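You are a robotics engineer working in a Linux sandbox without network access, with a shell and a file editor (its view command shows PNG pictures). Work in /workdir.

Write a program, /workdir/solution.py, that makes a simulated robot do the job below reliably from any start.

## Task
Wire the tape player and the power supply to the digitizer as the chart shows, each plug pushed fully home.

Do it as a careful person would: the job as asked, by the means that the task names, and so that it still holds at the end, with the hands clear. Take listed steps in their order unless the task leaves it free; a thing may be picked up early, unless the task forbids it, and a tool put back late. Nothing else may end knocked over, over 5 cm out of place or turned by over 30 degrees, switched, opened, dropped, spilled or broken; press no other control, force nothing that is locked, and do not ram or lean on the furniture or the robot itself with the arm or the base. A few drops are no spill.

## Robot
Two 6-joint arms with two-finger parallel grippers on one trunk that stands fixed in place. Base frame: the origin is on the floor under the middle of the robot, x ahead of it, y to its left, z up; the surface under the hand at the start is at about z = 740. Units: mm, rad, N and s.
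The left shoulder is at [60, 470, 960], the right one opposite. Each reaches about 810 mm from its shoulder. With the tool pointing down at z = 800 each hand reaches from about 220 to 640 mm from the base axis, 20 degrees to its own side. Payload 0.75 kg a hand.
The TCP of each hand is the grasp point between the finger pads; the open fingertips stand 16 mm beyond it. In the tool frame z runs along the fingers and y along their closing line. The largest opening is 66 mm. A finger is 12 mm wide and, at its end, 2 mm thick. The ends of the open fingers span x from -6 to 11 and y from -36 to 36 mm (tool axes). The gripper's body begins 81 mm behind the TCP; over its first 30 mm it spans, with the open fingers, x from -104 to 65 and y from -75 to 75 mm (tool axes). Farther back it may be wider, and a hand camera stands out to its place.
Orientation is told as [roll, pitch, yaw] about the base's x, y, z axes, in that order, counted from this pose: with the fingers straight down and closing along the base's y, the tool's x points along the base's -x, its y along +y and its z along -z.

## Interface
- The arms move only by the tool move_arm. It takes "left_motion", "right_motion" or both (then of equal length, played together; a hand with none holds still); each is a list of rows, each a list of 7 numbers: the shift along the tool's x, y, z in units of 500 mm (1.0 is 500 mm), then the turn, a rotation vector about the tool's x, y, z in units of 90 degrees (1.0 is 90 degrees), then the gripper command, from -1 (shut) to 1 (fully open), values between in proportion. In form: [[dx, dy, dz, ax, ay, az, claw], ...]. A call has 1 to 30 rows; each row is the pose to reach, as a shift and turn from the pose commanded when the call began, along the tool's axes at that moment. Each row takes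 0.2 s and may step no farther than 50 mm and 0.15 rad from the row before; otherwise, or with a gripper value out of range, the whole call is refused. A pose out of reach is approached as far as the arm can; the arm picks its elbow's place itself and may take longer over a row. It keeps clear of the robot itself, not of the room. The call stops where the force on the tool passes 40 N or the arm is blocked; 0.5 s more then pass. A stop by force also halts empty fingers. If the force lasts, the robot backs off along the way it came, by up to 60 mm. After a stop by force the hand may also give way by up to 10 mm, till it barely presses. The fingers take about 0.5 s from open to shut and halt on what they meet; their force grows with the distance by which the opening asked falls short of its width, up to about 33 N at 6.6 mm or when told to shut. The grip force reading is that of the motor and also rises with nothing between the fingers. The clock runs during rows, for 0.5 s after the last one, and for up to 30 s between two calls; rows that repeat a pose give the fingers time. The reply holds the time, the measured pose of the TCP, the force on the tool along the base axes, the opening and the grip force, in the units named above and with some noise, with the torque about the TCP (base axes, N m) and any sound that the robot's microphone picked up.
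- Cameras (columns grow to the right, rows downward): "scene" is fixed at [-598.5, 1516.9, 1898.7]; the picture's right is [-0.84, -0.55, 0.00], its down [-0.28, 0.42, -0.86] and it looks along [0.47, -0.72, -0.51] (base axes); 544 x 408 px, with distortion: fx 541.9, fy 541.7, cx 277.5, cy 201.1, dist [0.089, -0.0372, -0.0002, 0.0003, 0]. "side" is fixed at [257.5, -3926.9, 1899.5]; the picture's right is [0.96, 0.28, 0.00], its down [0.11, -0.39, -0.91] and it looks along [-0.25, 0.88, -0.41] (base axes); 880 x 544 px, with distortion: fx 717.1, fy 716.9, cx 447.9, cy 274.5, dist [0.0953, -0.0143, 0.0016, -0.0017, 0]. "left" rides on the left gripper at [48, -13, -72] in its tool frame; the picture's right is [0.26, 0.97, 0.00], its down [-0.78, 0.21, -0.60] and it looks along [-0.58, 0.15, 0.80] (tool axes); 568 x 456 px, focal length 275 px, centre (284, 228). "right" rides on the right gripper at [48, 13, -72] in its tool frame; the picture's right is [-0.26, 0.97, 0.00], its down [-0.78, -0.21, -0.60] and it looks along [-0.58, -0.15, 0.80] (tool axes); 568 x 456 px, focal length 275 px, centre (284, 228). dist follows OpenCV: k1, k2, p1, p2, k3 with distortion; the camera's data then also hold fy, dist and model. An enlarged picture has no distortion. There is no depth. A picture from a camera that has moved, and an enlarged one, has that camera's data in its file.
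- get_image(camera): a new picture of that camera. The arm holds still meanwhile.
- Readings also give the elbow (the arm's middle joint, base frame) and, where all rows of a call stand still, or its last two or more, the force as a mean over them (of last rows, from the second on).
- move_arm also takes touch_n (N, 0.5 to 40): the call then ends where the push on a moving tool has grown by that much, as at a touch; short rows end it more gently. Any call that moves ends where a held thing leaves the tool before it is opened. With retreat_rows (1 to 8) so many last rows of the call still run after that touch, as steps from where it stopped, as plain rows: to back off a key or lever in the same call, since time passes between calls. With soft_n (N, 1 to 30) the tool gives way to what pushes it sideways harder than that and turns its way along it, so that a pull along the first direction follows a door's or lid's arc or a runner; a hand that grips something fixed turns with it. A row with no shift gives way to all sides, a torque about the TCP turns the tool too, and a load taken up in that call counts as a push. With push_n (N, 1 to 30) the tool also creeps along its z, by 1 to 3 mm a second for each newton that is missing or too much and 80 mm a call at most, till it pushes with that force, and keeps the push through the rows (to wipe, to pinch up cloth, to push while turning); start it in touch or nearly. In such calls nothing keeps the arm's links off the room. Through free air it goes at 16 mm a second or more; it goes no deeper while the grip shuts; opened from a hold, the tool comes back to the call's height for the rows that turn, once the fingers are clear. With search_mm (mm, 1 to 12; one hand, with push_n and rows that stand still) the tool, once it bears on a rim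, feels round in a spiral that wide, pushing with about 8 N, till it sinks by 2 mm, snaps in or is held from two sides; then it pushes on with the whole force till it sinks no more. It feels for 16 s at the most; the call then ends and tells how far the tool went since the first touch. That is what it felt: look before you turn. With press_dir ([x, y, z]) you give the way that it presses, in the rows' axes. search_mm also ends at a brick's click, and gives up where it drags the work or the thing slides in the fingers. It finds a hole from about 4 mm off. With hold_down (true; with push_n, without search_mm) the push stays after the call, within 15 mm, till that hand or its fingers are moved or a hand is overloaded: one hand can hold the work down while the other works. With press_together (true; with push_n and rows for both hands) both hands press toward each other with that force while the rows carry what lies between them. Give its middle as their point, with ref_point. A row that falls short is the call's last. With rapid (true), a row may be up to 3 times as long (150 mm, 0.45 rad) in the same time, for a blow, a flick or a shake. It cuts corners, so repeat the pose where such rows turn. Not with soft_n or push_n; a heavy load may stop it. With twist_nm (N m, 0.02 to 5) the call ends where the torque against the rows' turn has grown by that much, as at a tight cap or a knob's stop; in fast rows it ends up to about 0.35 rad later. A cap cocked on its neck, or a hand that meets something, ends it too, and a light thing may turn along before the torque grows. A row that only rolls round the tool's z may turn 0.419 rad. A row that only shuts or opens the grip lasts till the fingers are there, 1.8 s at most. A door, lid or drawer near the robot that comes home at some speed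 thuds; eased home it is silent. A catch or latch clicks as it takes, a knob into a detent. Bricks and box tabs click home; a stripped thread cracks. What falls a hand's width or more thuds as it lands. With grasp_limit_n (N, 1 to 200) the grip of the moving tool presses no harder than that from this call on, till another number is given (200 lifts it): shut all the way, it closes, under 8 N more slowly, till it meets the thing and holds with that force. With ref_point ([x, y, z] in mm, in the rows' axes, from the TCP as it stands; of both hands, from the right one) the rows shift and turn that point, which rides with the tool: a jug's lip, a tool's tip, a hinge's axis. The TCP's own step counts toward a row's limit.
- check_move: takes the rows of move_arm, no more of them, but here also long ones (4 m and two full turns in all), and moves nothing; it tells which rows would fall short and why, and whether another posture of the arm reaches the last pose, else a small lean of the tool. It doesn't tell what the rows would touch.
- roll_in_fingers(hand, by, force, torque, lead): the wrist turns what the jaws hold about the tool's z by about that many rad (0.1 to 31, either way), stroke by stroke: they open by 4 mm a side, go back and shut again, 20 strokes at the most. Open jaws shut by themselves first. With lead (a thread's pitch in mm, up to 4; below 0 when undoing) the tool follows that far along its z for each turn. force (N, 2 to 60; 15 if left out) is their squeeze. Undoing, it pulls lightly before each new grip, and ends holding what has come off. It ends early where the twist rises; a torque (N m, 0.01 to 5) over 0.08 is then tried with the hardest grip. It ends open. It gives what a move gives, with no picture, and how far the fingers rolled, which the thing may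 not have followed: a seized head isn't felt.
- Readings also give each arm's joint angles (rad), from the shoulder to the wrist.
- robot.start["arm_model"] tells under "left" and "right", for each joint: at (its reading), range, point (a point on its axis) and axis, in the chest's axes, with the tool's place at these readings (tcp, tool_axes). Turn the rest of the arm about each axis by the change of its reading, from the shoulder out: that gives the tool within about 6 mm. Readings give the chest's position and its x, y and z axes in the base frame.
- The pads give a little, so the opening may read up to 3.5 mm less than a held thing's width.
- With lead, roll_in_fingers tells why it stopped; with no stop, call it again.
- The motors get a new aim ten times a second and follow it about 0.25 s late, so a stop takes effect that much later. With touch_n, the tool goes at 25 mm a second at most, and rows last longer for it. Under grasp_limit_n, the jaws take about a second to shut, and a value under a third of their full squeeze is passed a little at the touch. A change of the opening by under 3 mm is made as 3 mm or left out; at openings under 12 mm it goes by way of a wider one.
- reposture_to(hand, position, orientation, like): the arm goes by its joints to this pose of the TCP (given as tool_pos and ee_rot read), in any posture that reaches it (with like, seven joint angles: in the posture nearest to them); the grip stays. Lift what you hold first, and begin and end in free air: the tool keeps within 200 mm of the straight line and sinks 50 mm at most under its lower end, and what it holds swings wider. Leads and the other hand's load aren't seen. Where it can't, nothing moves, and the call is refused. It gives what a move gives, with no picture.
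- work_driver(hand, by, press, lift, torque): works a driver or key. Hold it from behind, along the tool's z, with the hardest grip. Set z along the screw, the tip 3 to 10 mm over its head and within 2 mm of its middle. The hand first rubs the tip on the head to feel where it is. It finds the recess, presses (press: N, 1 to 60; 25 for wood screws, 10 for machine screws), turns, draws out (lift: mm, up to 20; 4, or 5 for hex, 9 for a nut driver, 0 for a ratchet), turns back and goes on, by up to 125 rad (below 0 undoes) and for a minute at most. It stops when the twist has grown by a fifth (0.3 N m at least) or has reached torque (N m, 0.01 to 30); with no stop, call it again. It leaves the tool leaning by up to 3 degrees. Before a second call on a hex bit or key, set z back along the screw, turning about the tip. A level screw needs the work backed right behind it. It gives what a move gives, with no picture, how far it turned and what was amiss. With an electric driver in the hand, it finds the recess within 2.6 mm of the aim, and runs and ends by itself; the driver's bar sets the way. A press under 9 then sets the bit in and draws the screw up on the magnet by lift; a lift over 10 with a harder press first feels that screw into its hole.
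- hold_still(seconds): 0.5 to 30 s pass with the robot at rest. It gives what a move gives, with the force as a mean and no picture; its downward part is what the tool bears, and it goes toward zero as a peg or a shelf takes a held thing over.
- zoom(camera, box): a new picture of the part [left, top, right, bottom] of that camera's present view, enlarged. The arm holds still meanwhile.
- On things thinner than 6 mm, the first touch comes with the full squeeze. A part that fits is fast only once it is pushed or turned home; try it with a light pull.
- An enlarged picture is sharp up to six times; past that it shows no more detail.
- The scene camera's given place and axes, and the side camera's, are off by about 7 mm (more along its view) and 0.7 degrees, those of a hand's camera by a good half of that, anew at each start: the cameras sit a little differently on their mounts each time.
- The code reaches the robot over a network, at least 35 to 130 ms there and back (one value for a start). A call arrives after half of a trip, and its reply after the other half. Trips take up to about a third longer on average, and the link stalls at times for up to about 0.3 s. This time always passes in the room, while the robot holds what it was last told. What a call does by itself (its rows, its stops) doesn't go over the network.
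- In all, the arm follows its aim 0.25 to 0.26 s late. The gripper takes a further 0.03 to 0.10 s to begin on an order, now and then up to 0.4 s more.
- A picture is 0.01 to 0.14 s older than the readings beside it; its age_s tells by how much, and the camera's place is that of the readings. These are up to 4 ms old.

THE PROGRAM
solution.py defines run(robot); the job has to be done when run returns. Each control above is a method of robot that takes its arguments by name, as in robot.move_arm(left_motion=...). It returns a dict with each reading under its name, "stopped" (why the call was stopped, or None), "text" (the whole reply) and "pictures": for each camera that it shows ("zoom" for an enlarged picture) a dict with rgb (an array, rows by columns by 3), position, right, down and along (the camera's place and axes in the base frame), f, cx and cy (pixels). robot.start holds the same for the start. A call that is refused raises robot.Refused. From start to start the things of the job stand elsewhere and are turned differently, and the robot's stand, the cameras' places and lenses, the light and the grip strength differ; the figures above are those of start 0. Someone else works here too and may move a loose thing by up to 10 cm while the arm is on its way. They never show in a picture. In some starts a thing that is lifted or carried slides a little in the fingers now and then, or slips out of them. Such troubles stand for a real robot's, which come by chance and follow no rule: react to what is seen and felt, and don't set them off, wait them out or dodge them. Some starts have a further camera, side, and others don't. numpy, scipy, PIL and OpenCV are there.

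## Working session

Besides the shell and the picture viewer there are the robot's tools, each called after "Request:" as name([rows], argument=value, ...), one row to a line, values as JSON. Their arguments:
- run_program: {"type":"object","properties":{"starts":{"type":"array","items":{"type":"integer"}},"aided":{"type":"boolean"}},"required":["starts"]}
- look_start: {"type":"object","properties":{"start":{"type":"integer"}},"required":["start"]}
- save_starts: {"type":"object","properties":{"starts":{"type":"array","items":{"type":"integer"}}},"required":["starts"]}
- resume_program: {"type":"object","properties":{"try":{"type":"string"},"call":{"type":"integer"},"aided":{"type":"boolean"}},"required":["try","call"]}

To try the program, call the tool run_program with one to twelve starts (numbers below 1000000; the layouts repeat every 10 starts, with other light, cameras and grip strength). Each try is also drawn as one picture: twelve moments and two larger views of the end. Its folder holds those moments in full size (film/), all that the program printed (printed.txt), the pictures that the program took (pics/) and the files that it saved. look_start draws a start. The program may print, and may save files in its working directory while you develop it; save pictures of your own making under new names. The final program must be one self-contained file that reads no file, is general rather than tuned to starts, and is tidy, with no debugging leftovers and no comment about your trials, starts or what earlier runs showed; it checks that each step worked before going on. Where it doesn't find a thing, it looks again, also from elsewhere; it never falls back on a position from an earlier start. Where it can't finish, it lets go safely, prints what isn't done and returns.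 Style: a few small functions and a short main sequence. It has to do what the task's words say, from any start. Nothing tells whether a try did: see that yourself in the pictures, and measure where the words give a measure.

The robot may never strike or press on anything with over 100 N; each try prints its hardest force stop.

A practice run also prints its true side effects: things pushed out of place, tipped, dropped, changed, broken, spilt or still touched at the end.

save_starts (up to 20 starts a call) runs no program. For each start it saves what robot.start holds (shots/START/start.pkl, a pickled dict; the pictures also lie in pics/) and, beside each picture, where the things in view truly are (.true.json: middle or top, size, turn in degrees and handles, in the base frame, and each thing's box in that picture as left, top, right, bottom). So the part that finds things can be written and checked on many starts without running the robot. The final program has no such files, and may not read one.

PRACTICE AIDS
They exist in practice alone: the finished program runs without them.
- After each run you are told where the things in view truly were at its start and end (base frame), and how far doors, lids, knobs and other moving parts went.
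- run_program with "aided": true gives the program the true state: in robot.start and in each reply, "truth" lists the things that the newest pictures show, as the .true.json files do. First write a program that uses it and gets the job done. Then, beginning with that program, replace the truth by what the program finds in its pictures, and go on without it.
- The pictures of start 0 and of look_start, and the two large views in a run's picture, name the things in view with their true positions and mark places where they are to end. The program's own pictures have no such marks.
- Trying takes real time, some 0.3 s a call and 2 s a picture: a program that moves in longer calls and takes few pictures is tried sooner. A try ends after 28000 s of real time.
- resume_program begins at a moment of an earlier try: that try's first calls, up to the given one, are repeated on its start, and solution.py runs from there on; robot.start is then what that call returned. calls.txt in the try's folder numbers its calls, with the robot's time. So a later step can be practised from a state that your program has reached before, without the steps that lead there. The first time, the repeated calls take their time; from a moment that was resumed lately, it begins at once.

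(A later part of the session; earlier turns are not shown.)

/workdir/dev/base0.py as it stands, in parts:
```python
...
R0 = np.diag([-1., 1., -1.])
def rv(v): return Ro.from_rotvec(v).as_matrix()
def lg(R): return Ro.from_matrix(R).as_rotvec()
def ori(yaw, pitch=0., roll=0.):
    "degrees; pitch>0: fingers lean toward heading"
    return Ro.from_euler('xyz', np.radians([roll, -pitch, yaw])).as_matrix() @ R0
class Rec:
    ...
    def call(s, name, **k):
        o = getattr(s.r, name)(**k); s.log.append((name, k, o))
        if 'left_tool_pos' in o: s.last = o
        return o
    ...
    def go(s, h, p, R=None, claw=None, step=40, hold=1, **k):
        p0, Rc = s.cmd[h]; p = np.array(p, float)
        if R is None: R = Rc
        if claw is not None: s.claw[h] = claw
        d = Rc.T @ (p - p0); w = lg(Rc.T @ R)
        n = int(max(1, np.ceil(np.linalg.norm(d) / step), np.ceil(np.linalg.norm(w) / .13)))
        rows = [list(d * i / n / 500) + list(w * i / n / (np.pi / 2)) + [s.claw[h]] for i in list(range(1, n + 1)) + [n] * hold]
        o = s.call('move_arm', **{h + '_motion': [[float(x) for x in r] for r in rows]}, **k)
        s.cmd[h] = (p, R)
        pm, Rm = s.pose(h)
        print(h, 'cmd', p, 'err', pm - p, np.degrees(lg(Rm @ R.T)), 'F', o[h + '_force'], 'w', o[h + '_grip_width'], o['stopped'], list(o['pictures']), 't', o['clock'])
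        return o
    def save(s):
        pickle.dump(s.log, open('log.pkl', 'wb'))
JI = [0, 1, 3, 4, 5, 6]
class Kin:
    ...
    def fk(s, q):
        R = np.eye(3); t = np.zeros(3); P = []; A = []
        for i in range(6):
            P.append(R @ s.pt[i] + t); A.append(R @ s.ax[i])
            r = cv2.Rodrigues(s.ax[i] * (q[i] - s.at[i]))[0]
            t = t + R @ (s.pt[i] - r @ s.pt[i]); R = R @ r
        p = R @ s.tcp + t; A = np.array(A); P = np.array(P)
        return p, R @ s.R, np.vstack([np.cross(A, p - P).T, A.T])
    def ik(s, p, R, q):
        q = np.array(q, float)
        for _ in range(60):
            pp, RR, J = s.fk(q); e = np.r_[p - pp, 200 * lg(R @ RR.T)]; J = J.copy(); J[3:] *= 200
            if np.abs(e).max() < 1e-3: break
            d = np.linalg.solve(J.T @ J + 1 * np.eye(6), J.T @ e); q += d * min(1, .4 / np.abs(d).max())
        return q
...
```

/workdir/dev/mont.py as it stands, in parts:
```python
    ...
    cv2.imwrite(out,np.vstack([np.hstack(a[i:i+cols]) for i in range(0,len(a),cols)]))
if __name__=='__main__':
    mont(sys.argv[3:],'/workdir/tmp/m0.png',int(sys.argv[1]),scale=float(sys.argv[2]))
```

```bash
cd /workdir; sed -n '52,110p' runs/003_start0/printed.txt | cut -c1-130 | paste -s | sed 's/\tright/\nright/g; s/\tleft/\nleft/g; s/None \[\] t [0-9.]*//g; s/w 0.0//g'
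cat > dev/idq.py <<'EOF'
import sys; exec(open('/workdir/dev/base0.py').read())
np.set_printoptions(precision=1, suppress=True, linewidth=220)
D='/workdir/runs/003_start0/'
log=pickle.load(open(D+'log.pkl','rb')); cmds=pickle.load(open(D+'cmds.pkl','rb'))
K={h:Kin(log[0][2],h) for h in ('left','right')}
prev={}
for h,(p,R),i in cmds[:60]:
    o=log[i][2]; q=np.array(o[h+'_joint angles'])[JI]
    pm=np.array(o[h+'_tool_pos']); Rm=Ro.from_euler('xyz',o[h+'_ee_rot']).as_matrix()@R0
    pf,Rf,J=K[h].fk(q)
    qc=K[h].ik(p,R,q); W=np.r_[o[h+'_force'],np.array(o[h+'_ft_torque'])*1000]
    tau=J.T@W/1000
    dq=q-prev.get(h,q); prev[h]=q
    if h=='right' or i>95: print(h[0],'fk',pf-pm,'s',1000*(qc-q),'tau',np.round(tau*100).astype(int),'dq',np.round(dq*100).astype(int))
EOF
python3 dev/idq.py
```

```text
right cmd [ 429.  -102.1  870. ] err [ 1.5 -1.1  3.7] [0.4 0.  0. ] F [-3.3, -6.9, 1.7]  
right cmd [ 449.  -101.4  790. ] err [0.4 0.7 5.1] [ 0.2 -0.2 -0.1] F [-5.0, -5.2, 4.1]  
right cmd [ 459. -101.  790.] err [1.  1.2 5.5] [ 0.3 -0.4  0. ] F [-4.6, -6.7, 3.7]  	     -30 [([559.0, -66.0, 777.0], -88.0)]
right cmd [ 463.  -100.9  790. ] err [0.7 1.2 5.3] [ 0.4 -0.3 -0. ] F [-4.6, -6.1, 3.2]  	     -26 [([559.0, -66.0, 777.0], -88.0)]
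right cmd [ 467.  -100.8  790. ] err [-0.1  1.7  4.9] [ 0.3 -0.3 -0.1] F [-5.5, -6.1, 3.5]  	     -22 [([559.0, -66.0, 777.0], -88.0)]
right cmd [ 471.  -100.6  790. ] err [-0.4  1.1  4.4] [ 0.3 -0.3  0. ] F [-5.1, -6.3, 2.7]  	     -18 [([559.0, -66.0, 777.0], -88.0)]
right cmd [ 475.  -100.5  790. ] err [-0.7  1.1  4.7] [ 0.3 -0.3 -0.1] F [-5.6, -6.7, 4.1]  	     -14 [([559.0, -66.0, 777.0], -88.0)]
right cmd [ 479.  -100.3  790. ] err [-0.7  1.3  4.3] [ 0.3 -0.2  0. ] F [-5.7, -5.9, 3.5]  	     -10 [([559.0, -66.0, 777.0], -88.0)]
right cmd [ 483.  -100.2  790. ] err [-4.5  2.5  3.1] [0.3 0.1 0.1] F [-9.9, -7.0, 3.0]  	     -6 [([559.0, -66.0, 777.0], -88.0)]
right cmd [ 487.  -100.1  790. ] err [-8.5  4.5  0.9] [0.3 0.4 0.4] F [-13.9, -8.3, 3.8]  	     -2 [([559.0, -66.0, 777.0], -88.0)]
right cmd [491.  -99.9 790. ] err [-12.    6.9  -1.7] [0.2 0.6 0.8] F [-17.0, -7.3, 4.7]  	     2 [([559.0, -66.0, 777.0], -88.0)]
right cmd [495.  -99.8 790. ] err [-14.7   9.2  -2.4] [0.2 0.6 1. ] F [-17.8, -7.8, 3.9]  	     6 [([561.0, -66.0, 777.0], -88.0)]
right cmd [499.  -99.7 790. ] err [-14.8   9.3  -1.8] [0.2 0.7 1. ] F [-17.7, -6.7, 3.3]  	     10 [([564.0, -66.0, 777.0], -87.0)]
right cmd [503.  -99.5 790. ] err [-14.2   9.9  -2.3] [0.3 0.7 1.1] F [-18.3, -7.2, 3.8]  	     14 [([569.0, -66.0, 777.0], -86.0)]
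right cmd [ 429.  -102.1  790. ] err [ -0.1  -2.7 -11.8] [-0.9  0.8 -0. ] F [4.6, 7.0, -6.4]  
right cmd [ 429.  -102.1  910. ] err [ -3.5  -3.2 -15.5] [-1.3  0.8 -0.1] F [0.5, -1.3, -5.2]  
right cmd [ 451.3 -269.5  870. ] err [-1.   1.6 -7.5] [-0.3  0.9  0.1] F [4.7, 4.8, -3.5]  
right cmd [ 470.5 -275.   790. ] err [-2.5  2.   2.5] [ 0.3 -0.1 -0.1] F [-3.8, -4.1, 2.9]  
right cmd [ 480.2 -277.7  790. ] err [-2.2  1.5  1.7] [ 0.7 -0.2 -0.3] F [-5.9, -2.8, 2.8]  	     -30 [([576.0, -305.0, 777.0], -106.0)]
right cmd [ 484.  -278.8  790. ] err [-2.1  2.1  2.5] [ 0.5 -0.2 -0.1] F [-6.1, -2.9, 3.7]  	     -26 [([576.0, -305.0, 777.0], -106.0)]
right cmd [ 487.9 -279.9  790. ] err [-1.8  2.3  3.2] [ 0.6 -0.3 -0. ] F [-5.5, -3.6, 3.8]  	     -22 [([576.0, -305.0, 777.0], -106.0)]
right cmd [ 491.7 -281.   790. ] err [-1.8  1.9  3.7] [ 0.5 -0.2 -0. ] F [-6.0, -4.1, 2.4]  	     -18 [([576.0, -305.0, 777.0], -106.0)]
right cmd [ 495.5 -282.1  790. ] err [-1.6  1.8  4.4] [ 0.5 -0.2 -0. ] F [-6.1, -3.0, 2.5]  	     -14 [([576.0, -305.0, 777.0], -106.0)]
right cmd [ 499.4 -283.2  790. ] err [-0.9  2.   4.4] [ 0.6 -0.2 -0. ] F [-5.8, -2.6, 3.6]  	     -10 [([576.0, -305.0, 777.0], -106.0)]
right cmd [ 503.2 -284.3  790. ] err [-4.   4.9  1.7] [0.6 0.2 0.2] F [-10.4, -2.8, 3.1]  	     -6 [([576.0, -305.0, 777.0], -106.0)]
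right cmd [ 507.1 -285.4  790. ] err [-6.9  8.6 -0.3] [0.6 0.6 0.7] F [-15.4, -1.8, 3.2]  	     -2 [([576.0, -305.0, 777.0], -106.0)]
right cmd [ 510.9 -286.6  790. ] err [-8.9 10.2 -0.8] [0.6 0.6 0.9] F [-16.9, -1.4, 3.8]  	     2 [([578.0, -305.0, 777.0], -106.0)]
right cmd [ 514.8 -287.7  790. ] err [-8.9 11.2 -0.9] [0.7 0.6 1. ] F [-17.1, -0.6, 3.5]  	     6 [([581.0, -306.0, 777.0], -107.0)]
right cmd [ 518.6 -288.8  790. ] err [-9.3 11.9 -0.8] [0.7 0.6 1. ] F [-16.9, -1.2, 3.8]  	     10 [([584.0, -307.0, 777.0], -108.0)]
right cmd [ 451.3 -269.5  790. ] err [-2.2 -0.1 -9.4] [-0.3  0.9 -0. ] F [4.3, 3.3, -6.3]  
right cmd [ 451.3 -269.5  910. ] err [ -3.1  -1.  -11.1] [-0.6  1.2  0.1] F [-0.7, 0.0, -5.4]  
left cmd [435.4 242.7 875. ] err [-1.9  0.8  1.9] [-0.7  0.3 -0. ] F [-3.5, 5.0, 2.5]  
left cmd [455.3 245.1 795. ] err [-1.  -1.9  2.5] [-0.5  0.  -0.3] F [-5.4, 3.2, 4.6]  
left cmd [465.2 246.3 795. ] err [-0.6 -2.1  3.1] [-0.6 -0.1 -0.1] F [-5.7, 4.6, 3.3]  	     -30 [([619.0, 282.0, 785.0], -83.0)]
left cmd [469.2 246.8 795. ] err [-1.1 -2.2  2.9] [-0.6 -0.  -0.2] F [-6.4, 4.7, 3.2]  
r fk [0.4 0.3 0.8] s [ 1.5 16.4  4.2 -9.4 -4.1  7.2] tau [ -33 -171 -153  -24  -22    5] dq [0 0 0 0 0 0]
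r fk [ 0.  -0.4  0. ] s [ -1.9  19.2 -17.5  -5.4   3.9  -3. ] tau [-24  66 273  52 161   7] dq [ -5   4 -25   1  33 -48]
r fk [-0.1 -0.1 -0. ] s [ -0.3  -4.   19.6   4.5 -13.4   6.6] tau [-121  119  355   22  247   -6] dq [ 19  16 -34   0  31  63]
r fk [0.1 0.3 0.2] s [ -3.  -18.3   8.5   5.5  -9.   -6.6] tau [  48   20 -217   -3 -117   -3] dq [ -38  -34   86   28  -79 -102]
r fk [ 0.7 -0.3 -0.3] s [ 4.4 13.6 -5.4 -2.9 -6.3  4.6] tau [-17 102 324  27 176   1] dq [ 15   1 -45  -3  45  21]
r fk [-0.4  0.  -0.1] s [ 5.1  9.8  1.5 -4.5 -5.5  8.6] tau [-38  54 236  20 154   5] dq [  4  29 -16  -5   8  27]
r fk [ 0.1 -0.1 -0.4] s [ -0.5 -28.9  12.8  -3.9 -13.8  -2.2] tau [  27   72 -120   10 -133    5] dq [-15 -16   2   5   6 -42]
r fk [-0.5  0.3  0.1] s [ 2.1 10.3 11.2  1.8 -9.5  3.7] tau [ -22 -171 -145  -16  -21   -3] dq [ 4  5  4 21 -2  1]
r fk [-0.2 -0.1 -0.4] s [  1.4 -17.5   2.7 -13.   -6.8   7. ] tau [  38    8 -242    2 -129    4] dq [-24 -42  59 -20 -52 -54]
r fk [0.3 0.  0.1] s [ 5.  15.7 -7.5 -0.1  0.9 12.5] tau [-94  77 280 -20 144  -1] dq [ 24  24 -32   2  51  36]
r fk [-0.1  0.2  0.1] s [ 0.9 12.9 10.5  1.5 -7.4  4.3] tau [  46 -170 -133    9  -10   -3] dq [ -6   4   6  19 -24   0]
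r fk [ 0.2 -0.2 -0.3] s [ -1.3 -27.3   2.4  -4.8   6.1   0.9] tau [   7   35 -235   11 -140   -4] dq [-27  -5   7  22 -16 -67]
r fk [-0.2 -0.4 -0.1] s [  5.1   6.8  -4.4 -11.7   3.8  15.3] tau [-57  43 268 -19 148   6] dq [ 14   5 -19 -12   6  41]
r fk [-0.2  0.2 -0.2] s [ 4.1  3.3 -1.2 -3.4  7.   6.5] tau [-96 194 408  13 315   1] dq [ 35  41 -81 -33  60 122]
r fk [ 0.4  0.4 -0.4] s [ -3.5 -27.3   6.    4.3   5.4  -5.2] tau [ -46   -6 -308  -18 -258   -2] dq [ -32  -27   52   30   -9 -128]
r fk [-0.4 -0.1 -0.6] s [ 1.6  7.9 -7.4 -6.4  2.4  6.3] tau [-153   80  317   26  241    2] dq [ 32  33 -29 -61 -28 141]
r fk [-0.3  0.6 -0.1] s [ -0.7 -19.1  -0.5  -3.4   3.6   1.6] tau [   0   53 -246   -8 -194   -1] dq [ -43  -60   64   50   -4 -183]
r fk [ 0.1 -0.1  0.3] s [  3.8  14.  -15.2  -3.9   5.2   1. ] tau [-44 126 368   9 246   2] dq [ 28  46 -55  -7   9 142]
r fk [-0.3 -0.1 -0.7] s [ -1.  -20.3   4.5  -7.7  -1.8  -1.2] tau [  47   35 -213   13 -128   12] dq [-24 -58  87 -16 -38 -93]
r fk [0.1 0.1 0.1] s [ 1.2 -1.1 10.9  1.5 -3.1  8.2] tau [-164  143  340    5  265    0] dq [  41   62 -113  -18   88  116]
r fk [ 0.3 -0.2  0.2] s [ -1.2 -16.9  -6.4  -1.8   5.3  -3.5] tau [  15   21 -218  -12 -160   -1] dq [-25 -41  65  34 -31 -98]
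r fk [0.1 0.4 0.2] s [-0.2  1.7  8.4  2.1 -7.   4.1] tau [-66 130 356  30 249   1] dq [ 27  44 -45 -17  -2 111]
r fk [-0.  -0.  -0.3] s [ -4.1 -37.8  18.7  -3.8 -13.8  -1.1] tau [ 107    3 -295   -9 -240    0] dq [ -3  -5  13 -14 -12  -6]
r fk [ 0.3 -0.1 -0.1] s [-0.3 -5.9 21.3  1.4 -7.   2. ] tau [-10  45  86  17 110   0] dq [  8  36 -84  -3  64  -1]
r fk [ 0.2  0.  -0.2] s [ 10.7 -14.8  -5.  -13.8  15.   14.9] tau [  -7   53 -124  -11 -138    1] dq [-109 -132  170   46  -45 -138]
l fk [-0.2 -0.2  0.1] s [ 0.1  0.2 -2.4 -7.4  1.4  2.4] tau [-27  76 244  -8 109  -6] dq [-10   0   0   9   4 -34]
l fk [ 0.1 -0.   0.4] s [  4.  -14.7   2.3 -14.    0.9   7.2] tau [  10   21 -218    3 -178    0] dq [-59 -37  23  14  20 -35]
r fk [0.4 0.1 0.9] s [ 6.2 11.5 -2.5 -3.5  6.4  5.9] tau [-122  -28  186   40  105    3] dq [  94   73  -31 -109  -62  170]
r fk [-0.1  0.1  0.6] s [-1.4 11.7 -0.3 -7.7 -4.7  9.2] tau [-36 -92 144  35 110   3] dq [ -3  21  -5 -19  -8  22]
r fk [-0.1 -0.1 -0.4] s [-0.5  9.1  1.7 -4.6 -2.9  5.8] tau [-107  -59  185   30  136   -4] dq [-2  2 -3  1 -1 -3]
r fk [ 0.1  0.1 -0. ] s [-0.6  9.6  0.7 -2.3 -1.7  2.9] tau [-86 -41 181  33 121  -2] dq [-1  1 -1  0  0 -1]
r fk [ 0.5 -0.4 -0.3] s [-1.6  8.2  0.6 -1.7 -3.3  0.8] tau [-55 -50 189  34 121  -4] dq [-1  1 -1  1  0 -1]
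r fk [ 0.6  0.  -0.2] s [-1.5  7.9 -0.7  0.2 -1.9 -0.6] tau [-81 -10 207  41 121   0] dq [-1  1 -1  0  0 -1]
r fk [-0.1  0.4  0.2] s [-3.4 10.7 -3.2 -0.6 -2.3 -3.2] tau [-80 -68 194  31 137  -7] dq [-1  0 -1  1  0 -1]
r fk [ 0.  -0.1  0.3] s [-3.2  9.6 -1.9 -3.2 -3.7 -0. ] tau [-45 -52 184  34 117  -3] dq [-1  1 -1  1  0 -2]
r fk [-0.1  0.3 -0.1] s [-9.9 10.6 -7.8 -6.4 -1.9 -2. ] tau [ 68  32 318  75 111  -2] dq [ 0  1 -1  1  0 -1]
```

```bash
cd /workdir; cat > dev/idq.py <<'EOF'
import sys; exec(open('/workdir/dev/base0.py').read())
from PIL import Image
np.set_printoptions(precision=1, suppress=True, linewidth=220)
D='/workdir/runs/003_start0/'
log=pickle.load(open(D+'log.pkl','rb')); cmds=pickle.load(open(D+'cmds.pkl','rb'))
K={h:Kin(log[0][2],h) for h in ('left','right')}
prev={}; out={'left':[], 'right':[]}
for h,(p,R),i in cmds[:52]:
    o=log[i][2]; q=np.array(o[h+'_joint angles'])[JI]
    pm=np.array(o[h+'_tool_pos']); Rm=Ro.from_euler('xyz',o[h+'_ee_rot']).as_matrix()@R0
    q=K[h].ik(pm,Rm,q); pf,Rf,J=K[h].fk(q)
    qc=K[h].ik(p,R,q); W=np.r_[o[h+'_force'],np.array(o[h+'_ft_torque'])*1000]
    if h in prev:
        p0,Rp=prev[h]; v=np.linalg.solve(J,np.r_[p-p0,lg(R@Rp.T)])
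        out[h].append((v,1000*(qc-q),J.T@W/1000,J[:3].T@W[:3]/1000,W))
    prev[h]=(p,R)
for h in out:
  for j in range(6):
    print(h,j,' '.join(f'{a[0][j]:.2f}:{a[1][j]:.0f}' for a in sorted(out[h],key=lambda a:a[0][j])))
h='right'
for j in range(3):
    print(h,j,' '.join(f'{a[0][j]:.2f}:{a[2][j]:.1f}' for a in sorted(out[h],key=lambda a:a[0][j])))
EOF
python3 dev/idq.py
```

```text
left 0 -0.77:4 -0.75:2 -0.65:5 -0.48:-1 -0.48:1 -0.33:-3 -0.30:-3 -0.26:-4 -0.14:-2 -0.12:2 -0.09:1 -0.08:-1 -0.02:-5 0.02:2 0.06:3 0.07:5 0.07:4 0.12:6 0.13:1 0.14:0 0.15:5 0.23:3 0.25:6 0.28:5 0.35:6
left 1 -0.75:-22 -0.74:-25 -0.28:-21 -0.27:-38 -0.26:-19 -0.24:-24 -0.23:-24 -0.23:-29 -0.18:-16 -0.05:-19 -0.03:-28 -0.01:-28 0.00:-18 0.04:-17 0.04:0 0.20:13 0.29:16 0.47:10 0.50:2 0.57:-1 0.83:4 0.90:8 0.92:10 1.04:3 1.60:8
left 2 -2.47:-12 -1.80:5 -1.63:1 -1.58:-6 -1.53:-5 -1.00:3 -0.95:-7 -0.72:11 -0.41:-9 -0.38:-10 -0.06:-1 -0.02:-3 -0.01:2 0.07:5 0.19:16 0.23:-1 0.25:2 0.29:22 0.31:10 0.33:9 0.43:-1 0.44:4 0.59:5 0.62:5 0.67:7
left 3 -0.66:-20 -0.57:-14 -0.36:-15 -0.18:-8 -0.12:-11 -0.08:-11 -0.01:-3 0.00:-9 0.04:-1 0.05:-15 0.08:-8 0.08:-13 0.09:-0 0.15:-1 0.15:-3 0.16:-3 0.21:-5 0.21:-4 0.25:-10 0.26:-6 0.27:-3 0.38:-7 0.46:-6 0.91:-24 1.07:-18
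left 4 -0.54:-1 -0.47:2 -0.45:-5 -0.37:-18 -0.23:-5 -0.20:-1 -0.10:-3 -0.09:-1 -0.05:-2 0.06:2 0.08:5 0.13:10 0.14:-2 0.20:0 0.26:-10 0.30:1 0.34:3 0.41:-1 0.41:-2 0.78:-6 0.85:-1 0.86:7 0.88:-0 1.06:14 1.10:-1
left 5 -2.38:22 -1.94:15 -1.28:4 -1.07:1 -0.63:-2 -0.52:-3 -0.49:7 -0.42:5 -0.40:-6 -0.33:3 -0.33:4 -0.30:2 -0.28:-1 -0.27:-4 0.02:11 0.04:0 0.18:2 0.28:4 0.50:0 0.56:18 0.72:3 0.77:8 0.82:8 0.85:8 0.90:14
right 0 -1.86:10 -0.52:-3 -0.48:1 -0.39:0 -0.38:2 -0.32:-3 -0.30:-3 -0.29:-1 -0.17:-1 -0.06:1 -0.04:-2 -0.03:-4 0.03:6 0.04:3 0.06:-1 0.13:5 0.14:3 0.17:-1 0.18:5 0.20:2 0.22:-0 0.22:4 0.24:5 0.29:2 0.45:6
right 1 -0.55:-19 -0.37:-17 -0.31:-18 -0.21:-17 -0.15:-28 -0.09:-37 -0.08:-18 -0.07:-25 -0.03:-26 -0.03:-14 0.05:13 0.07:19 0.10:10 0.11:6 0.15:15 0.20:-4 0.31:10 0.33:16 0.62:13 0.65:2 0.78:8 0.85:4 1.21:10 1.23:-1 1.54:-8
right 2 -3.14:26 -2.33:10 -1.66:-1 -1.17:-2 -1.03:-6 -0.90:-15 -0.86:8 -0.59:-7 -0.43:19 -0.39:-8 -0.29:-18 -0.28:-5 -0.22:-3 -0.22:1 -0.05:12 -0.02:2 0.03:11 0.05:-1 0.08:10 0.14:18 0.14:4 0.29:-7 0.44:8 0.46:3 0.65:5
right 3 -1.14:-6 -0.66:-7 -0.19:2 -0.16:2 -0.15:-3 -0.13:-11 -0.10:-4 -0.05:-4 -0.05:-6 -0.03:-11 -0.03:-4 -0.01:-5 0.00:0 0.02:-15 0.03:6 0.06:-4 0.11:3 0.16:-1 0.21:-13 0.22:1 0.22:2 0.25:-5 0.32:-1 0.33:-7 0.71:5
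right 4 -0.55:-6 -0.47:-9 -0.32:-0 -0.26:-7 -0.14:-13 -0.04:6 -0.03:-8 0.03:6 0.08:5 0.10:-14 0.12:-4 0.25:5 0.29:5 0.29:-8 0.31:6 0.34:-12 0.42:5 0.47:-5 0.49:0 0.50:2 0.59:4 0.73:15 1.11:7 1.42:-3 1.67:-10
right 5 -2.26:15 -1.76:2 -1.69:-7 -1.26:-5 -1.16:2 -1.13:-5 -0.79:10 -0.77:3 -0.56:2 -0.46:-2 -0.45:-1 -0.05:1 -0.04:4 0.00:5 0.17:4 0.24:8 0.25:12 0.41:14 0.56:9 0.59:6 0.83:6 1.00:4 1.16:8 1.28:6 1.32:1
right 0 -1.86:-0.1 -0.52:0.5 -0.48:0.0 -0.39:0.5 -0.38:0.4 -0.32:-0.5 -0.30:0.1 -0.29:0.1 -0.17:0.3 -0.06:0.5 -0.04:-0.2 -0.03:1.1 0.03:-0.4 0.04:-0.2 0.06:-0.1 0.13:-0.6 0.14:-0.2 0.17:-1.2 0.18:-0.9 0.20:-1.6 0.22:-0.7 0.22:-0.4 0.24:-1.0 0.29:-1.5 0.45:-1.2
right 1 -0.55:0.4 -0.37:0.1 -0.31:0.5 -0.21:0.2 -0.15:0.7 -0.09:0.0 -0.08:0.2 -0.07:-0.1 -0.03:0.3 -0.03:0.5 0.05:-1.7 0.07:0.7 0.10:-1.7 0.11:0.4 0.15:1.0 0.20:1.2 0.31:0.5 0.33:0.8 0.62:1.3 0.65:1.3 0.78:0.8 0.85:1.9 1.21:-0.3 1.23:1.4 1.54:0.4
right 2 -3.14:0.9 -2.33:3.4 -1.66:4.1 -1.17:1.9 -1.03:3.2 -0.90:3.7 -0.86:3.6 -0.59:3.2 -0.43:3.6 -0.39:2.8 -0.29:2.7 -0.28:-1.2 -0.22:2.7 -0.22:2.4 -0.05:-1.2 -0.02:-2.4 0.03:-1.4 0.05:-2.5 0.08:-1.3 0.14:-3.0 0.14:-3.1 0.29:-2.2 0.44:-2.2 0.46:-2.4 0.65:-2.1
```

```bash
cd /workdir; cat dev/base0.py > solution.py; cat >> solution.py <<'EOF'
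def run(robot):
    import io, contextlib
    r = Rec(robot); cmds = []; h = 'right'; K = Kin(robot.start, h)
    def go(h, *a, **k):
        with contextlib.redirect_stdout(io.StringIO()): o = r.go(h, *a, **k)
        cmds.append((h, r.cmd[h], len(r.log) - 1)); return o
    try:
        go('left', [330, 450, 1000], ori(0))
        go(h, [420, -80, 830], ori(0, 25))
        q0 = K.ik(*r.cmd[h], K.at)
        for i in range(12): go(h, *r.cmd[h])
        for j in range(6):
            for d in list(range(5, 50, 5)) + list(range(50, -50, -5)) + list(range(-50, 1, 5)):
                q = q0.copy(); q[j] += d / 1000
                go(h, *K.fk(q)[:2], hold=0)
                if d % 25 == 0: r.call('get_image', camera=h)
    finally:
        r.save(); pickle.dump(cmds, open('cmds.pkl', 'wb'))
EOF
```

```text
(no output)
```

Request:
run_program(starts=[0])

```text
start 0: the program ran to its end; ended at 226 s after 302 calls; force stops 0; side effects: none; picture: runs/004_start0/film.png
truly, at the start (base frame, mm): yellow lead middle [413.0, 141.0, 743.0]; yellow plug middle [440.0, 354.0, 746.0], turned -7.0 degrees; yellow plug middle [384.0, -71.0, 746.0], turned 172.0 degrees; white lead middle [366.0, 146.0, 743.0]; white plug middle [393.0, 388.0, 746.0], turned -7.0 degrees; white plug middle [328.0, -94.0, 747.0], turned 173.0 degrees; red lead middle [339.0, 120.0, 743.0]; red plug middle [309.0, 402.0, 746.0], turned 11.0 degrees; red plug middle [369.0, -163.0, 746.0], turned 12.0 degrees; black lead middle [435.0, -137.0, 743.0]; black plug middle [423.0, 55.0, 746.0], turned -179.0 degrees; black plug middle [447.0, -328.0, 746.0], turned 174.0 degrees; digitizer middle [559.0, -66.0, 777.0], turned -88.0 degrees; power supply middle [576.0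, -305.0, 777.0], turned -106.0 degrees
truly, at the end (base frame, mm): yellow lead middle [413.0, 141.0, 743.0]; yellow plug middle [440.0, 354.0, 746.0], turned -7.0 degrees; yellow plug middle [384.0, -71.0, 746.0], turned 172.0 degrees; white lead middle [366.0, 146.0, 743.0]; white plug middle [393.0, 388.0, 746.0], turned -7.0 degrees; white plug middle [328.0, -94.0, 747.0], turned 173.0 degrees; red lead middle [339.0, 120.0, 743.0]; red plug middle [309.0, 402.0, 746.0], turned 11.0 degrees; red plug middle [369.0, -163.0, 746.0], turned 12.0 degrees; black lead middle [435.0, -137.0, 743.0]; black plug middle [423.0, 55.0, 746.0], turned -179.0 degrees; digitizer middle [559.0, -66.0, 777.0], turned -88.0 degrees; power supply middle [576.0, -305.0, 777.0], turned -106.0 degrees; wiring chart middle [776.0, -153.0, 882.0], turned -89.0 degrees; tape player middle [619.0, 282.0, 785.0], turned -83.0 degrees
```

```bash
cd /workdir; cat > dev/plot.py <<'EOF'
import cv2,numpy as np
COL=[(200,0,0),(0,140,0),(0,0,220),(180,0,180),(0,150,200),(0,0,0),(150,150,0)]
def panel(series,title='',w=520,h=260,line=True):
    im=np.full((h,w,3),255,np.uint8)
    X=np.concatenate([s[0] for s in series]); Y=np.concatenate([s[1] for s in series])
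    x0,x1,y0,y1=X.min(),X.max()+1e-9,Y.min(),Y.max()+1e-9
    f=lambda x,y:(int(45+(x-x0)/(x1-x0)*(w-55)),int(h-20-(y-y0)/(y1-y0)*(h-40)))
    for t in np.linspace(0,1,5):
        y=y0+t*(y1-y0); cv2.line(im,f(x0,y),f(x1,y),(225,225,225)); cv2.putText(im,f'{y:.3g}',(0,f(x0,y)[1]+4),0,.35,(0,0,0))
        x=x0+t*(x1-x0); cv2.line(im,f(x,y0),f(x,y1),(225,225,225)); cv2.putText(im,f'{x:.3g}',(f(x,y0)[0]-12,h-5),0,.35,(0,0,0))
    for k,(x,y) in enumerate(series):
        P=[f(a,b) for a,b in zip(x,y)]
        for p in P: cv2.circle(im,p,2,COL[k%7],-1)
        if line: cv2.polylines(im,[np.array(P)],False,COL[k%7],1,cv2.LINE_AA)
    cv2.putText(im,title,(50,14),0,.45,(0,0,0)); return im
def sheet(ps,cols,out='/workdir/tmp/m0.png'):
    ps=list(ps)
    while len(ps)%cols: ps.append(ps[0]*0+255)
    cv2.imwrite(out,np.vstack([np.hstack(ps[i:i+cols]) for i in range(0,len(ps),cols)]))
EOF
cat > dev/idq.py <<'EOF'
import sys; exec(open('/workdir/dev/base0.py').read()); sys.path.insert(0,'/workdir/dev'); from plot import *
D='/workdir/runs/004_start0/'
log=pickle.load(open(D+'log.pkl','rb')); cmds=pickle.load(open(D+'cmds.pkl','rb'))
h='right';K=Kin(log[0][2],h); Q=[];C=[];W=[]
for h,(p,R),i in cmds[1:]:
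    o=log[i][2]; q=np.array(o[h+'_joint angles'])[JI]
    pm=np.array(o[h+'_tool_pos']); Rm=Ro.from_euler('xyz',o[h+'_ee_rot']).as_matrix()@R0
    Q.append(q); C.append(K.ik(p,R,q)); W.append(np.r_[o[h+'_force'],o[h+'_ft_torque']])
Q=np.array(Q);C=np.array(C);W=np.array(W);q0=C[0]; t=np.arange(len(Q)); print(q0, len(Q))
ps=[panel([(t,1000*(C[:,j]-q0[j])),(t,1000*(Q[:,j]-q0[j]))],f'joint {j} cmd blue, meas green',w=800,h=230) for j in range(6)]
ps+=[panel([(t,W[:,j]) for j in range(3)],'F',w=800,h=230),panel([(t,W[:,j]) for j in range(3,6)],'T',w=800,h=230)]
sheet(ps,2)
EOF
python3 dev/idq.py
```

```text
[ 1.   0.6  1.5 -0.5  0.8  1.3] 253
```

View /workdir/tmp/m0.png

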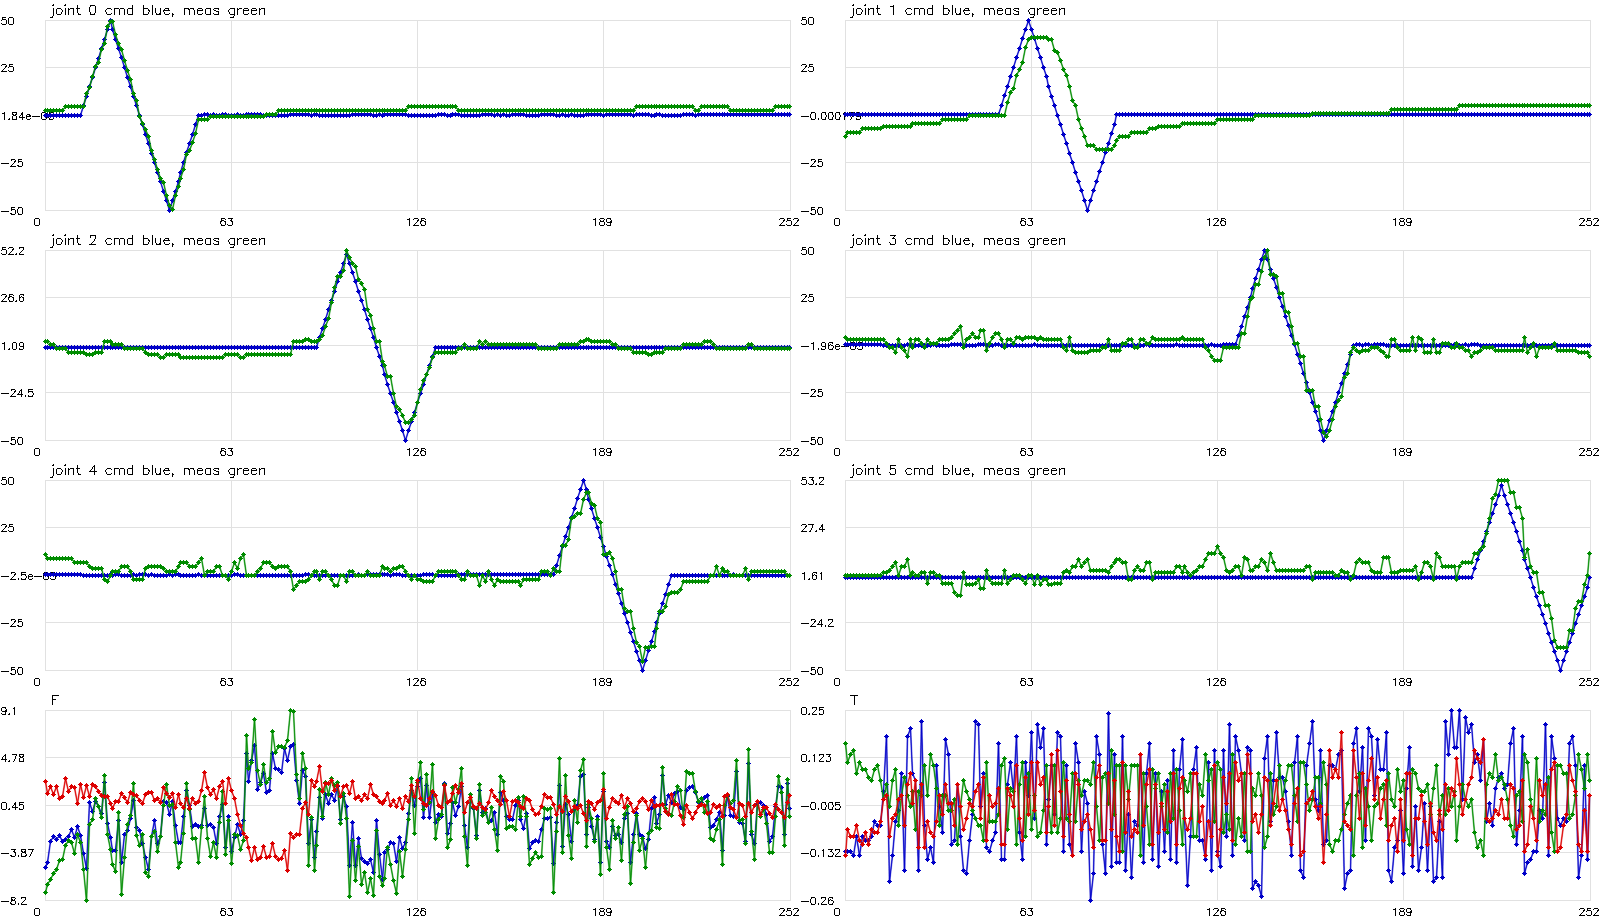

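```bash
cd /workdir; cat > dev/sfm.py <<'EOF'
import sys; exec(open('/workdir/dev/base0.py').read())
import scipy.sparse as sp, scipy.sparse.linalg as spl
def views(D):
    log=pickle.load(open(D+'/log.pkl','rb')); V=[]; last=log[0][2]
    for n,k,o in log:
        if 'left_tool_pos' in o: last=o
        for h in ('left','right'):
            if h in o.get('pictures',{}):
                p=o['pictures'][h]; R=Ro.from_matrix(np.array([p['right'],p['down'],p['along']]).T).as_matrix()
                V.append(dict(h=h,rgb=p['rgb'],c=np.array(p['position']),R=R,q=np.array(last[h+'_joint angles'])[JI],w=last[h+'_grip_width'],start=log[0][2],read={k:v for k,v in last.items() if k.startswith(h)}))
    return V
F=275.4; C0=np.array([283.5,227.5])
def tracks(V):
    sift=cv2.SIFT_create(2500,contrastThreshold=.02); masks={}
    for h in ('left','right'):
        st=np.array([v['rgb'].max(2) for v in V if v['h']==h and v['w']>60])
        if len(st): masks[h]=255-cv2.dilate((np.percentile(st,75,axis=0)<75).astype(np.uint8)*255,np.ones((11,11)))
    for v in V:
        g=cv2.cvtColor(v['rgb'],cv2.COLOR_RGB2GRAY); k,d=sift.detectAndCompute(g,masks[v['h']]); v['kp']=np.array([x.pt for x in k])-0.25; v['d']=d
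    par={}
    def find(a):
        while par.setdefault(a,a)!=a: a=par[a]
        return a
    bf=cv2.BFMatcher(); Km=np.array([[F,0,C0[0]],[0,F,C0[1]],[0,0,1]])
    for i in range(len(V)):
        dist=[np.linalg.norm(V[i]['c']-w['c'])+150*np.linalg.norm(lg(V[i]['R'].T@w['R'])) for w in V]
        for j in np.argsort(dist)[1:11]:
            m=[a for a,b in bf.knnMatch(V[i]['d'],V[j]['d'],2) if a.distance<.7*b.distance]
            if len(m)<20: continue
            A=V[i]['kp'][[a.queryIdx for a in m]]; B=V[j]['kp'][[a.trainIdx for a in m]]
            E,ok=cv2.findEssentialMat(A,B,Km,cv2.RANSAC,.999,1.)
            for a,o in zip(m,ok.ravel()):
                if o: par[find((i,a.queryIdx))]=find((int(j),a.trainIdx))
    T={}
    for a in list(par): T.setdefault(find(a),[]).append(a)
    T=[t for t in T.values() if len(t)>=3 and len({a for a,b in t})==len(t)]
    ci=np.array([a for t in T for a,b in t]); pi=np.array([n for n,t in enumerate(T) for _ in t]); uv=np.array([V[a]['kp'][b] for t in T for a,b in t])
    return ci,pi,uv
def skew(v):
    S=np.zeros(v.shape[:-1]+(3,3)); S[...,0,1]=-v[...,2];S[...,0,2]=v[...,1];S[...,1,0]=v[...,2];S[...,1,2]=-v[...,0];S[...,2,0]=-v[...,1];S[...,2,1]=v[...,0]; return S
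def ba(V,ci,pi,uv):
    c=np.array([v['c'] for v in V]); R=np.array([v['R'] for v in V]); c0=c.copy(); Rr=R.copy(); n=len(V); m=pi.max()+1
    ray=np.einsum('nij,nj->ni',R[ci],np.c_[(uv-C0)/F,np.ones(len(uv))]); ray/=np.linalg.norm(ray,axis=1)[:,None]
    X=np.zeros((m,3)); X[pi]=c[ci]+ray*np.clip((c[ci,2]-760)/np.maximum(-ray[:,2],.05),150,600)[:,None]
    for it in range(60):
        d=X[pi]-c[ci]; y=np.einsum('nji,nj->ni',R[ci],d); z=np.maximum(y[:,2],20); r=F*y[:,:2]/z[:,None]+C0-uv
        e=np.linalg.norm(r,axis=1); s=max(.6,30*.85**it); w=1/np.sqrt(1+(e/s)**2)
        if it>40: w*=e<2
        P=np.zeros((len(z),2,3)); P[:,0,0]=P[:,1,1]=F/z; P[:,:,2]=-F*y[:,:2]/z[:,None]**2
        A=P@R[ci].transpose(0,2,1)*w[:,None,None]; Jc=np.concatenate([-A,A@skew(d)],2)
        rows=np.arange(2*len(z)).reshape(-1,2,1)
        J=sp.csr_matrix((np.concatenate([Jc,A],2).ravel(),(np.repeat(rows,9,2).ravel(),np.repeat(np.c_[ci[:,None]*6+np.arange(6),6*n+pi[:,None]*3+np.arange(3)][:,None],2,1).ravel())),shape=(2*len(z),6*n+3*m))
        dist=np.zeros(m); dist[pi]=z
        pw=np.r_[np.tile([.05]*3+[5]*3,n),np.repeat(3/dist*(1 if it<30 else .2),3)]**2
        pr=np.r_[np.c_[c-c0,lg(R@Rr.transpose(0,2,1))].ravel(),np.zeros(3*m)]
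        dx=-spl.spsolve((J.T@J+sp.diags(pw)).tocsc(),J.T@(r*w[:,None]).ravel()+pw*pr,permc_spec='MMD_AT_PLUS_A')
        a=dx[:6*n].reshape(n,6); c=c+a[:,:3]; R=rv(a[:,3:])@R; X=X+dx[6*n:].reshape(m,3)
    print('median',np.median(e),'inl',(e<2).mean(),'per view',np.bincount(ci[e<2],minlength=n))
    return c,R,X
if __name__=='__main__':
    V=[v for D in sys.argv[2:] for v in views(D) if v['w']>60]
    ci,pi,uv=tracks(V); print(len(V),len(ci),pi.max())
    c,R,X=ba(V,ci,pi,uv)
    for v,a,b in zip(V,c,R): v['ct']=a; v['Rt']=b; v.pop('d')
    pickle.dump((V,X),open(sys.argv[1],'wb'))
    for v in V[:50:2]: print(v['h'],v['ct']-v['c'],np.degrees(lg(v['Rt']@v['R'].T)))
EOF
time python3 dev/sfm.py tmp/sfm0.pkl runs/003_start0 runs/004_start0
```

```text
100 19379 2823
median 0.197850770217609 inl 0.9209969554672583 per view [ 81 159 147 146 228 101 179 132 223 153 189  94 123 181 207 247 176 193 176 149 191 211 191 171 209 223  18 100  93  68 105 158  80  55  73  57 155  84 160 127 150 102 238  54  66 159  76  72 151
 120  81 159 171 159 175 242 210 174 196 262 252 177 179 201 272 231 225 233 248 183 194 252 249 203 205 268 231 184 215 271 202 182 203 267 234 206 225 251 225 218 223 263 247 201 241 244 229 176
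 248 260]
left [4.2 1.  0.5] [ 1.5  0.2 -0.7]
right [-2.2  1.2 -0.4] [-0.9 -1.1  2.9]
right [-1.1  1.7  0.4] [-0.8 -0.7  2.5]
right [-1.7  0.7 -0.1] [-0.9 -1.2  2.6]
right [-1.7 -0.3  0.1] [-0.8 -0.8  2.6]
right [-2.5 -2.1  0.6] [-1.5 -1.   2.8]
right [-2.3 -0.7 -0.7] [-0.3 -1.   2.9]
right [-2.2 -1.3 -0.4] [-0.8 -1.4  2.7]
right [-2.1 -1.6  0.2] [-0.1 -0.7  2.6]
right [-2.3 -2.8  0.8] [-1.  -0.8  2.7]
right [-2.4 -1.7  0.1] [-1.3 -0.7  2.9]
right [-2.  -0.9  0. ] [-0.4 -0.6  2.6]
right [-0.8  1.  -0.2] [-0.8 -0.8  2.7]
left [ 3.1 -0.3  0.7] [ 1.1  0.3 -0.7]
left [ 5.6 -0.3  1.9] [ 1.4  0.7 -1. ]
left [ 5.4 -0.8  0.8] [ 1.2  0.8 -1.2]
left [ 6.  -0.3 -0.2] [ 1.3  0.6 -1.1]
left [ 3.6 -0.2  0.1] [ 1.4  0.4 -1. ]
left [ 4.7 -0.5  0.8] [ 1.4  0.3 -0.6]
left [ 6.2 -0.7  1. ] [ 1.4  0.6 -0.9]
left [5.5 0.1 0.3] [ 1.5  0.2 -0.7]
left [ 3.5 -1.7  0.4] [ 1.5  0.3 -0.5]
left [ 6.2 -2.3  1.3] [ 0.7  1.  -1.7]
left [ 3.7 -0.9 -0.5] [ 1.4  0.2 -0.8]
left [5.7 0.1 1.3] [ 1.4  0.4 -0.7]
real	2m19.194s
user	2m22.408s
sys	0m3.169s
```

```bash
cd /workdir; cat > dev/fitarm.py <<'EOF'
import sys; exec(open('/workdir/dev/base0.py').read())
from scipy.optimize import least_squares
np.set_printoptions(precision=2, suppress=True, linewidth=220)
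V,X=pickle.load(open(sys.argv[1],'rb'))
K={h:Kin(V[0]['start'],h) for h in ('left','right')}
for v in V:
    h=v['h']; k=K[h]; pm=np.array(v['read'][h+'_tool_pos']); Rm=Ro.from_euler('xyz',v['read'][h+'_ee_rot']).as_matrix()@R0
    v['q']=k.ik(pm,Rm,v['q']); p,R,J=k.fk(v['q']); v['off']=R.T@(v['c']-p); v['Ro']=R.T@v['R']
    com=-100*R[:,2]; Jg=J[2]+np.cross(J[3:].T,com)[:,2]; v['g']=Jg/500
def model(x,v,mode):
    a=x[7:].reshape(2,-1)[int(v['h']=='right')]
    dq=a[:6]/57.3
    if mode>=1: dq=dq+a[12:18]*v['g']/57.3
    if mode>=2: dq=dq+a[18:24]*(v['q']-[.7,.5,1.4,0,1,1])/57.3
    p,R,J=K[v['h']].fk(v['q']+dq)
    c=p+R@(v['off']+a[6:9]); Rc=R@rv(a[9:12]/57.3)@v['Ro']
    if mode>=3: c=c+a[24:27]; G=rv(a[27:30]/57.3); c=G@(c-K[v['h']].pt[1])+K[v['h']].pt[1]; Rc=G@Rc
    G=rv(x[:3]/57.3); o=np.array([400,0,900]); ct=G@(v['ct']-o)*(1+x[6]/100)+o+x[3:6]
    return np.r_[ct-c,np.degrees(lg(G@v['Rt']@Rc.T))]
for mode in range(4):
    pri=np.r_[[5]*3,[30]*3,3,np.tile(np.r_[[2]*6,[3]*3,[.4]*3,[2]*6,[1]*6,[2]*3,[.3]*3],2)]
    f=lambda x:np.r_[np.concatenate([model(x,v,mode)*[2,2,2,10,10,10] for v in V]),x/pri]
    s=least_squares(f,np.zeros(len(pri)),loss='soft_l1',f_scale=2,max_nfev=15)
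    r=np.array([model(s.x,v,mode) for v in V]); print('mode',mode,'rms',r[:50].std(0),r[50:].std(0),'mad',1.48*np.median(np.abs(r[:50]),0)); print(s.x[:7]); print(s.x[7:].reshape(2,-1))
    if mode==1: r1=r
print(r1[-30:])
EOF
time python3 dev/fitarm.py tmp/sfm0.pkl
```

```text
mode 0 rms [0.2  0.22 0.3  0.04 0.04 0.03] [0.18 0.15 0.12 0.02 0.02 0.02] mad [0.2  0.2  0.29 0.03 0.04 0.03]
[-0.06  0.14  0.84 -1.85  3.42 -1.26 -0.35]
[[ 0.03  0.26 -0.42 -0.62  1.39  0.1  -1.1  -0.38  1.37 -0.05  0.21  0.   -0.   -0.    0.   -0.    0.    0.   -0.   -0.   -0.    0.    0.   -0.   -0.   -0.   -0.   -0.    0.    0.  ]
 [ 0.52  0.19 -0.21 -1.01 -0.31 -2.56  0.41  2.65  0.25 -0.31  0.22 -0.11  0.    0.    0.    0.    0.    0.    0.    0.    0.    0.    0.    0.    0.    0.    0.    0.    0.    0.  ]]
mode 1 rms [0.2  0.21 0.29 0.04 0.04 0.03] [0.18 0.14 0.12 0.02 0.02 0.02] mad [0.21 0.2  0.28 0.03 0.04 0.03]
[-0.04  0.14  0.85 -1.7   3.59 -1.56 -0.35]
[[ 0.01  0.28 -0.45 -0.63  1.38  0.09 -1.07 -0.35  1.44 -0.05  0.21  0.   -0.   -0.   -0.05  0.08  0.17 -0.   -0.    0.   -0.   -0.    0.   -0.   -0.   -0.    0.    0.    0.   -0.  ]
 [ 0.5   0.42 -0.26 -0.99 -0.33 -2.57  0.46  2.67  0.37 -0.31  0.2  -0.13  0.    0.18  0.01 -0.19 -0.19 -0.    0.    0.    0.    0.    0.    0.    0.    0.    0.    0.    0.    0.  ]]
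mode 2 rms [0.19 0.21 0.27 0.04 0.04 0.03] [0.18 0.14 0.12 0.02 0.02 0.02] mad [0.19 0.19 0.25 0.04 0.04 0.02]
[-0.05  0.16  0.85 -1.74  3.36 -1.51 -0.47]
[[ 0.06  0.09 -0.27 -0.59  1.33  0.11 -1.12 -0.34  1.23 -0.07  0.22  0.   -0.   -0.27  0.34 -0.36 -0.4  -0.   -0.18 -0.2  -0.03  0.08  0.06 -0.02  0.    0.    0.    0.    0.    0.  ]
 [ 0.53  0.26 -0.25 -0.98 -0.34 -2.58  0.36  2.51  0.16 -0.3   0.21 -0.13  0.   -0.01  0.02 -0.41 -0.1  -0.   -0.1  -0.12 -0.01  0.04 -0.01 -0.01  0.    0.    0.    0.    0.    0.  ]]
mode 3 rms [0.19 0.21 0.27 0.04 0.04 0.03] [0.17 0.13 0.12 0.02 0.02 0.02] mad [0.21 0.18 0.24 0.03 0.03 0.02]
[-0.06  0.07  0.86 -1.67  3.48 -0.93 -0.51]
[[ 0.03 -0.15 -0.19 -0.59  1.4   0.1  -1.15 -0.26  0.99 -0.01  0.19  0.    0.   -0.25  0.43 -0.05 -0.38 -0.   -0.16 -0.22 -0.07  0.06  0.04 -0.03  0.04 -0.29 -0.34  0.18  0.06 -0.  ]
 [ 0.51  0.29 -0.3  -0.98 -0.35 -1.47  0.66  1.47  0.3  -0.31  0.21 -1.24  0.    0.07 -0.09 -0.35 -0.03 -0.   -0.11 -0.1  -0.02  0.02 -0.01 -0.01 -0.04  0.29  0.35 -0.04 -0.06  0.01]]
[[-0.02 -0.14 -0.07  0.   -0.01  0.02]
 [-0.03 -0.    0.01 -0.02  0.01  0.  ]
 [ 0.05 -0.05 -0.02 -0.01  0.02 -0.02]
 [-0.13 -0.03  0.2  -0.03  0.02  0.01]
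 [ 0.15  0.06  0.2  -0.    0.02 -0.  ]
 [ 0.09 -0.12 -0.06 -0.01  0.01 -0.  ]
 [ 0.23 -0.06 -0.01  0.01 -0.01  0.01]
 [ 0.06 -0.01 -0.14  0.04 -0.03  0.02]
 [ 0.07 -0.14  0.01  0.05 -0.02  0.02]
 [ 0.13  0.09 -0.17  0.01 -0.01  0.02]
 [-0.01  0.08  0.08 -0.01  0.    0.02]
 [ 0.07  0.14 -0.13  0.03 -0.01 -0.02]
 [ 0.04 -0.13 -0.18 -0.   -0.01  0.01]
 [-0.12 -0.19 -0.1   0.    0.02  0.01]
 [-0.02  0.23  0.04  0.   -0.01  0.01]
 [-0.14  0.03  0.17 -0.02  0.02 -0.  ]
 [ 0.12 -0.04  0.07 -0.03  0.01 -0.01]
 [-0.27 -0.2  -0.03 -0.02  0.05 -0.05]
 [-0.09  0.03 -0.01  0.02 -0.02  0.01]
 [ 0.02  0.01  0.12  0.02 -0.01  0.01]
 [ 0.07  0.15  0.21 -0.02  0.03  0.01]
 [-0.02  0.02  0.02  0.01 -0.02 -0.  ]
 [-0.1   0.11  0.02 -0.03  0.    0.  ]
 [-0.   -0.26  0.1  -0.   -0.02  0.01]
 [ 0.05 -0.01  0.19 -0.05  0.03 -0.01]
 [ 0.05  0.08  0.11 -0.02 -0.01 -0.  ]
 [-0.03  0.09 -0.05 -0.01  0.02 -0.01]
 [ 0.03 -0.05  0.01 -0.    0.01 -0.01]
 [ 0.12 -0.05 -0.04 -0.04  0.02  0.01]
 [ 0.15  0.09 -0.22 -0.02  0.01 -0.01]]
real	0m56.593s
user	1m1.980s
sys	0m0.092s
```

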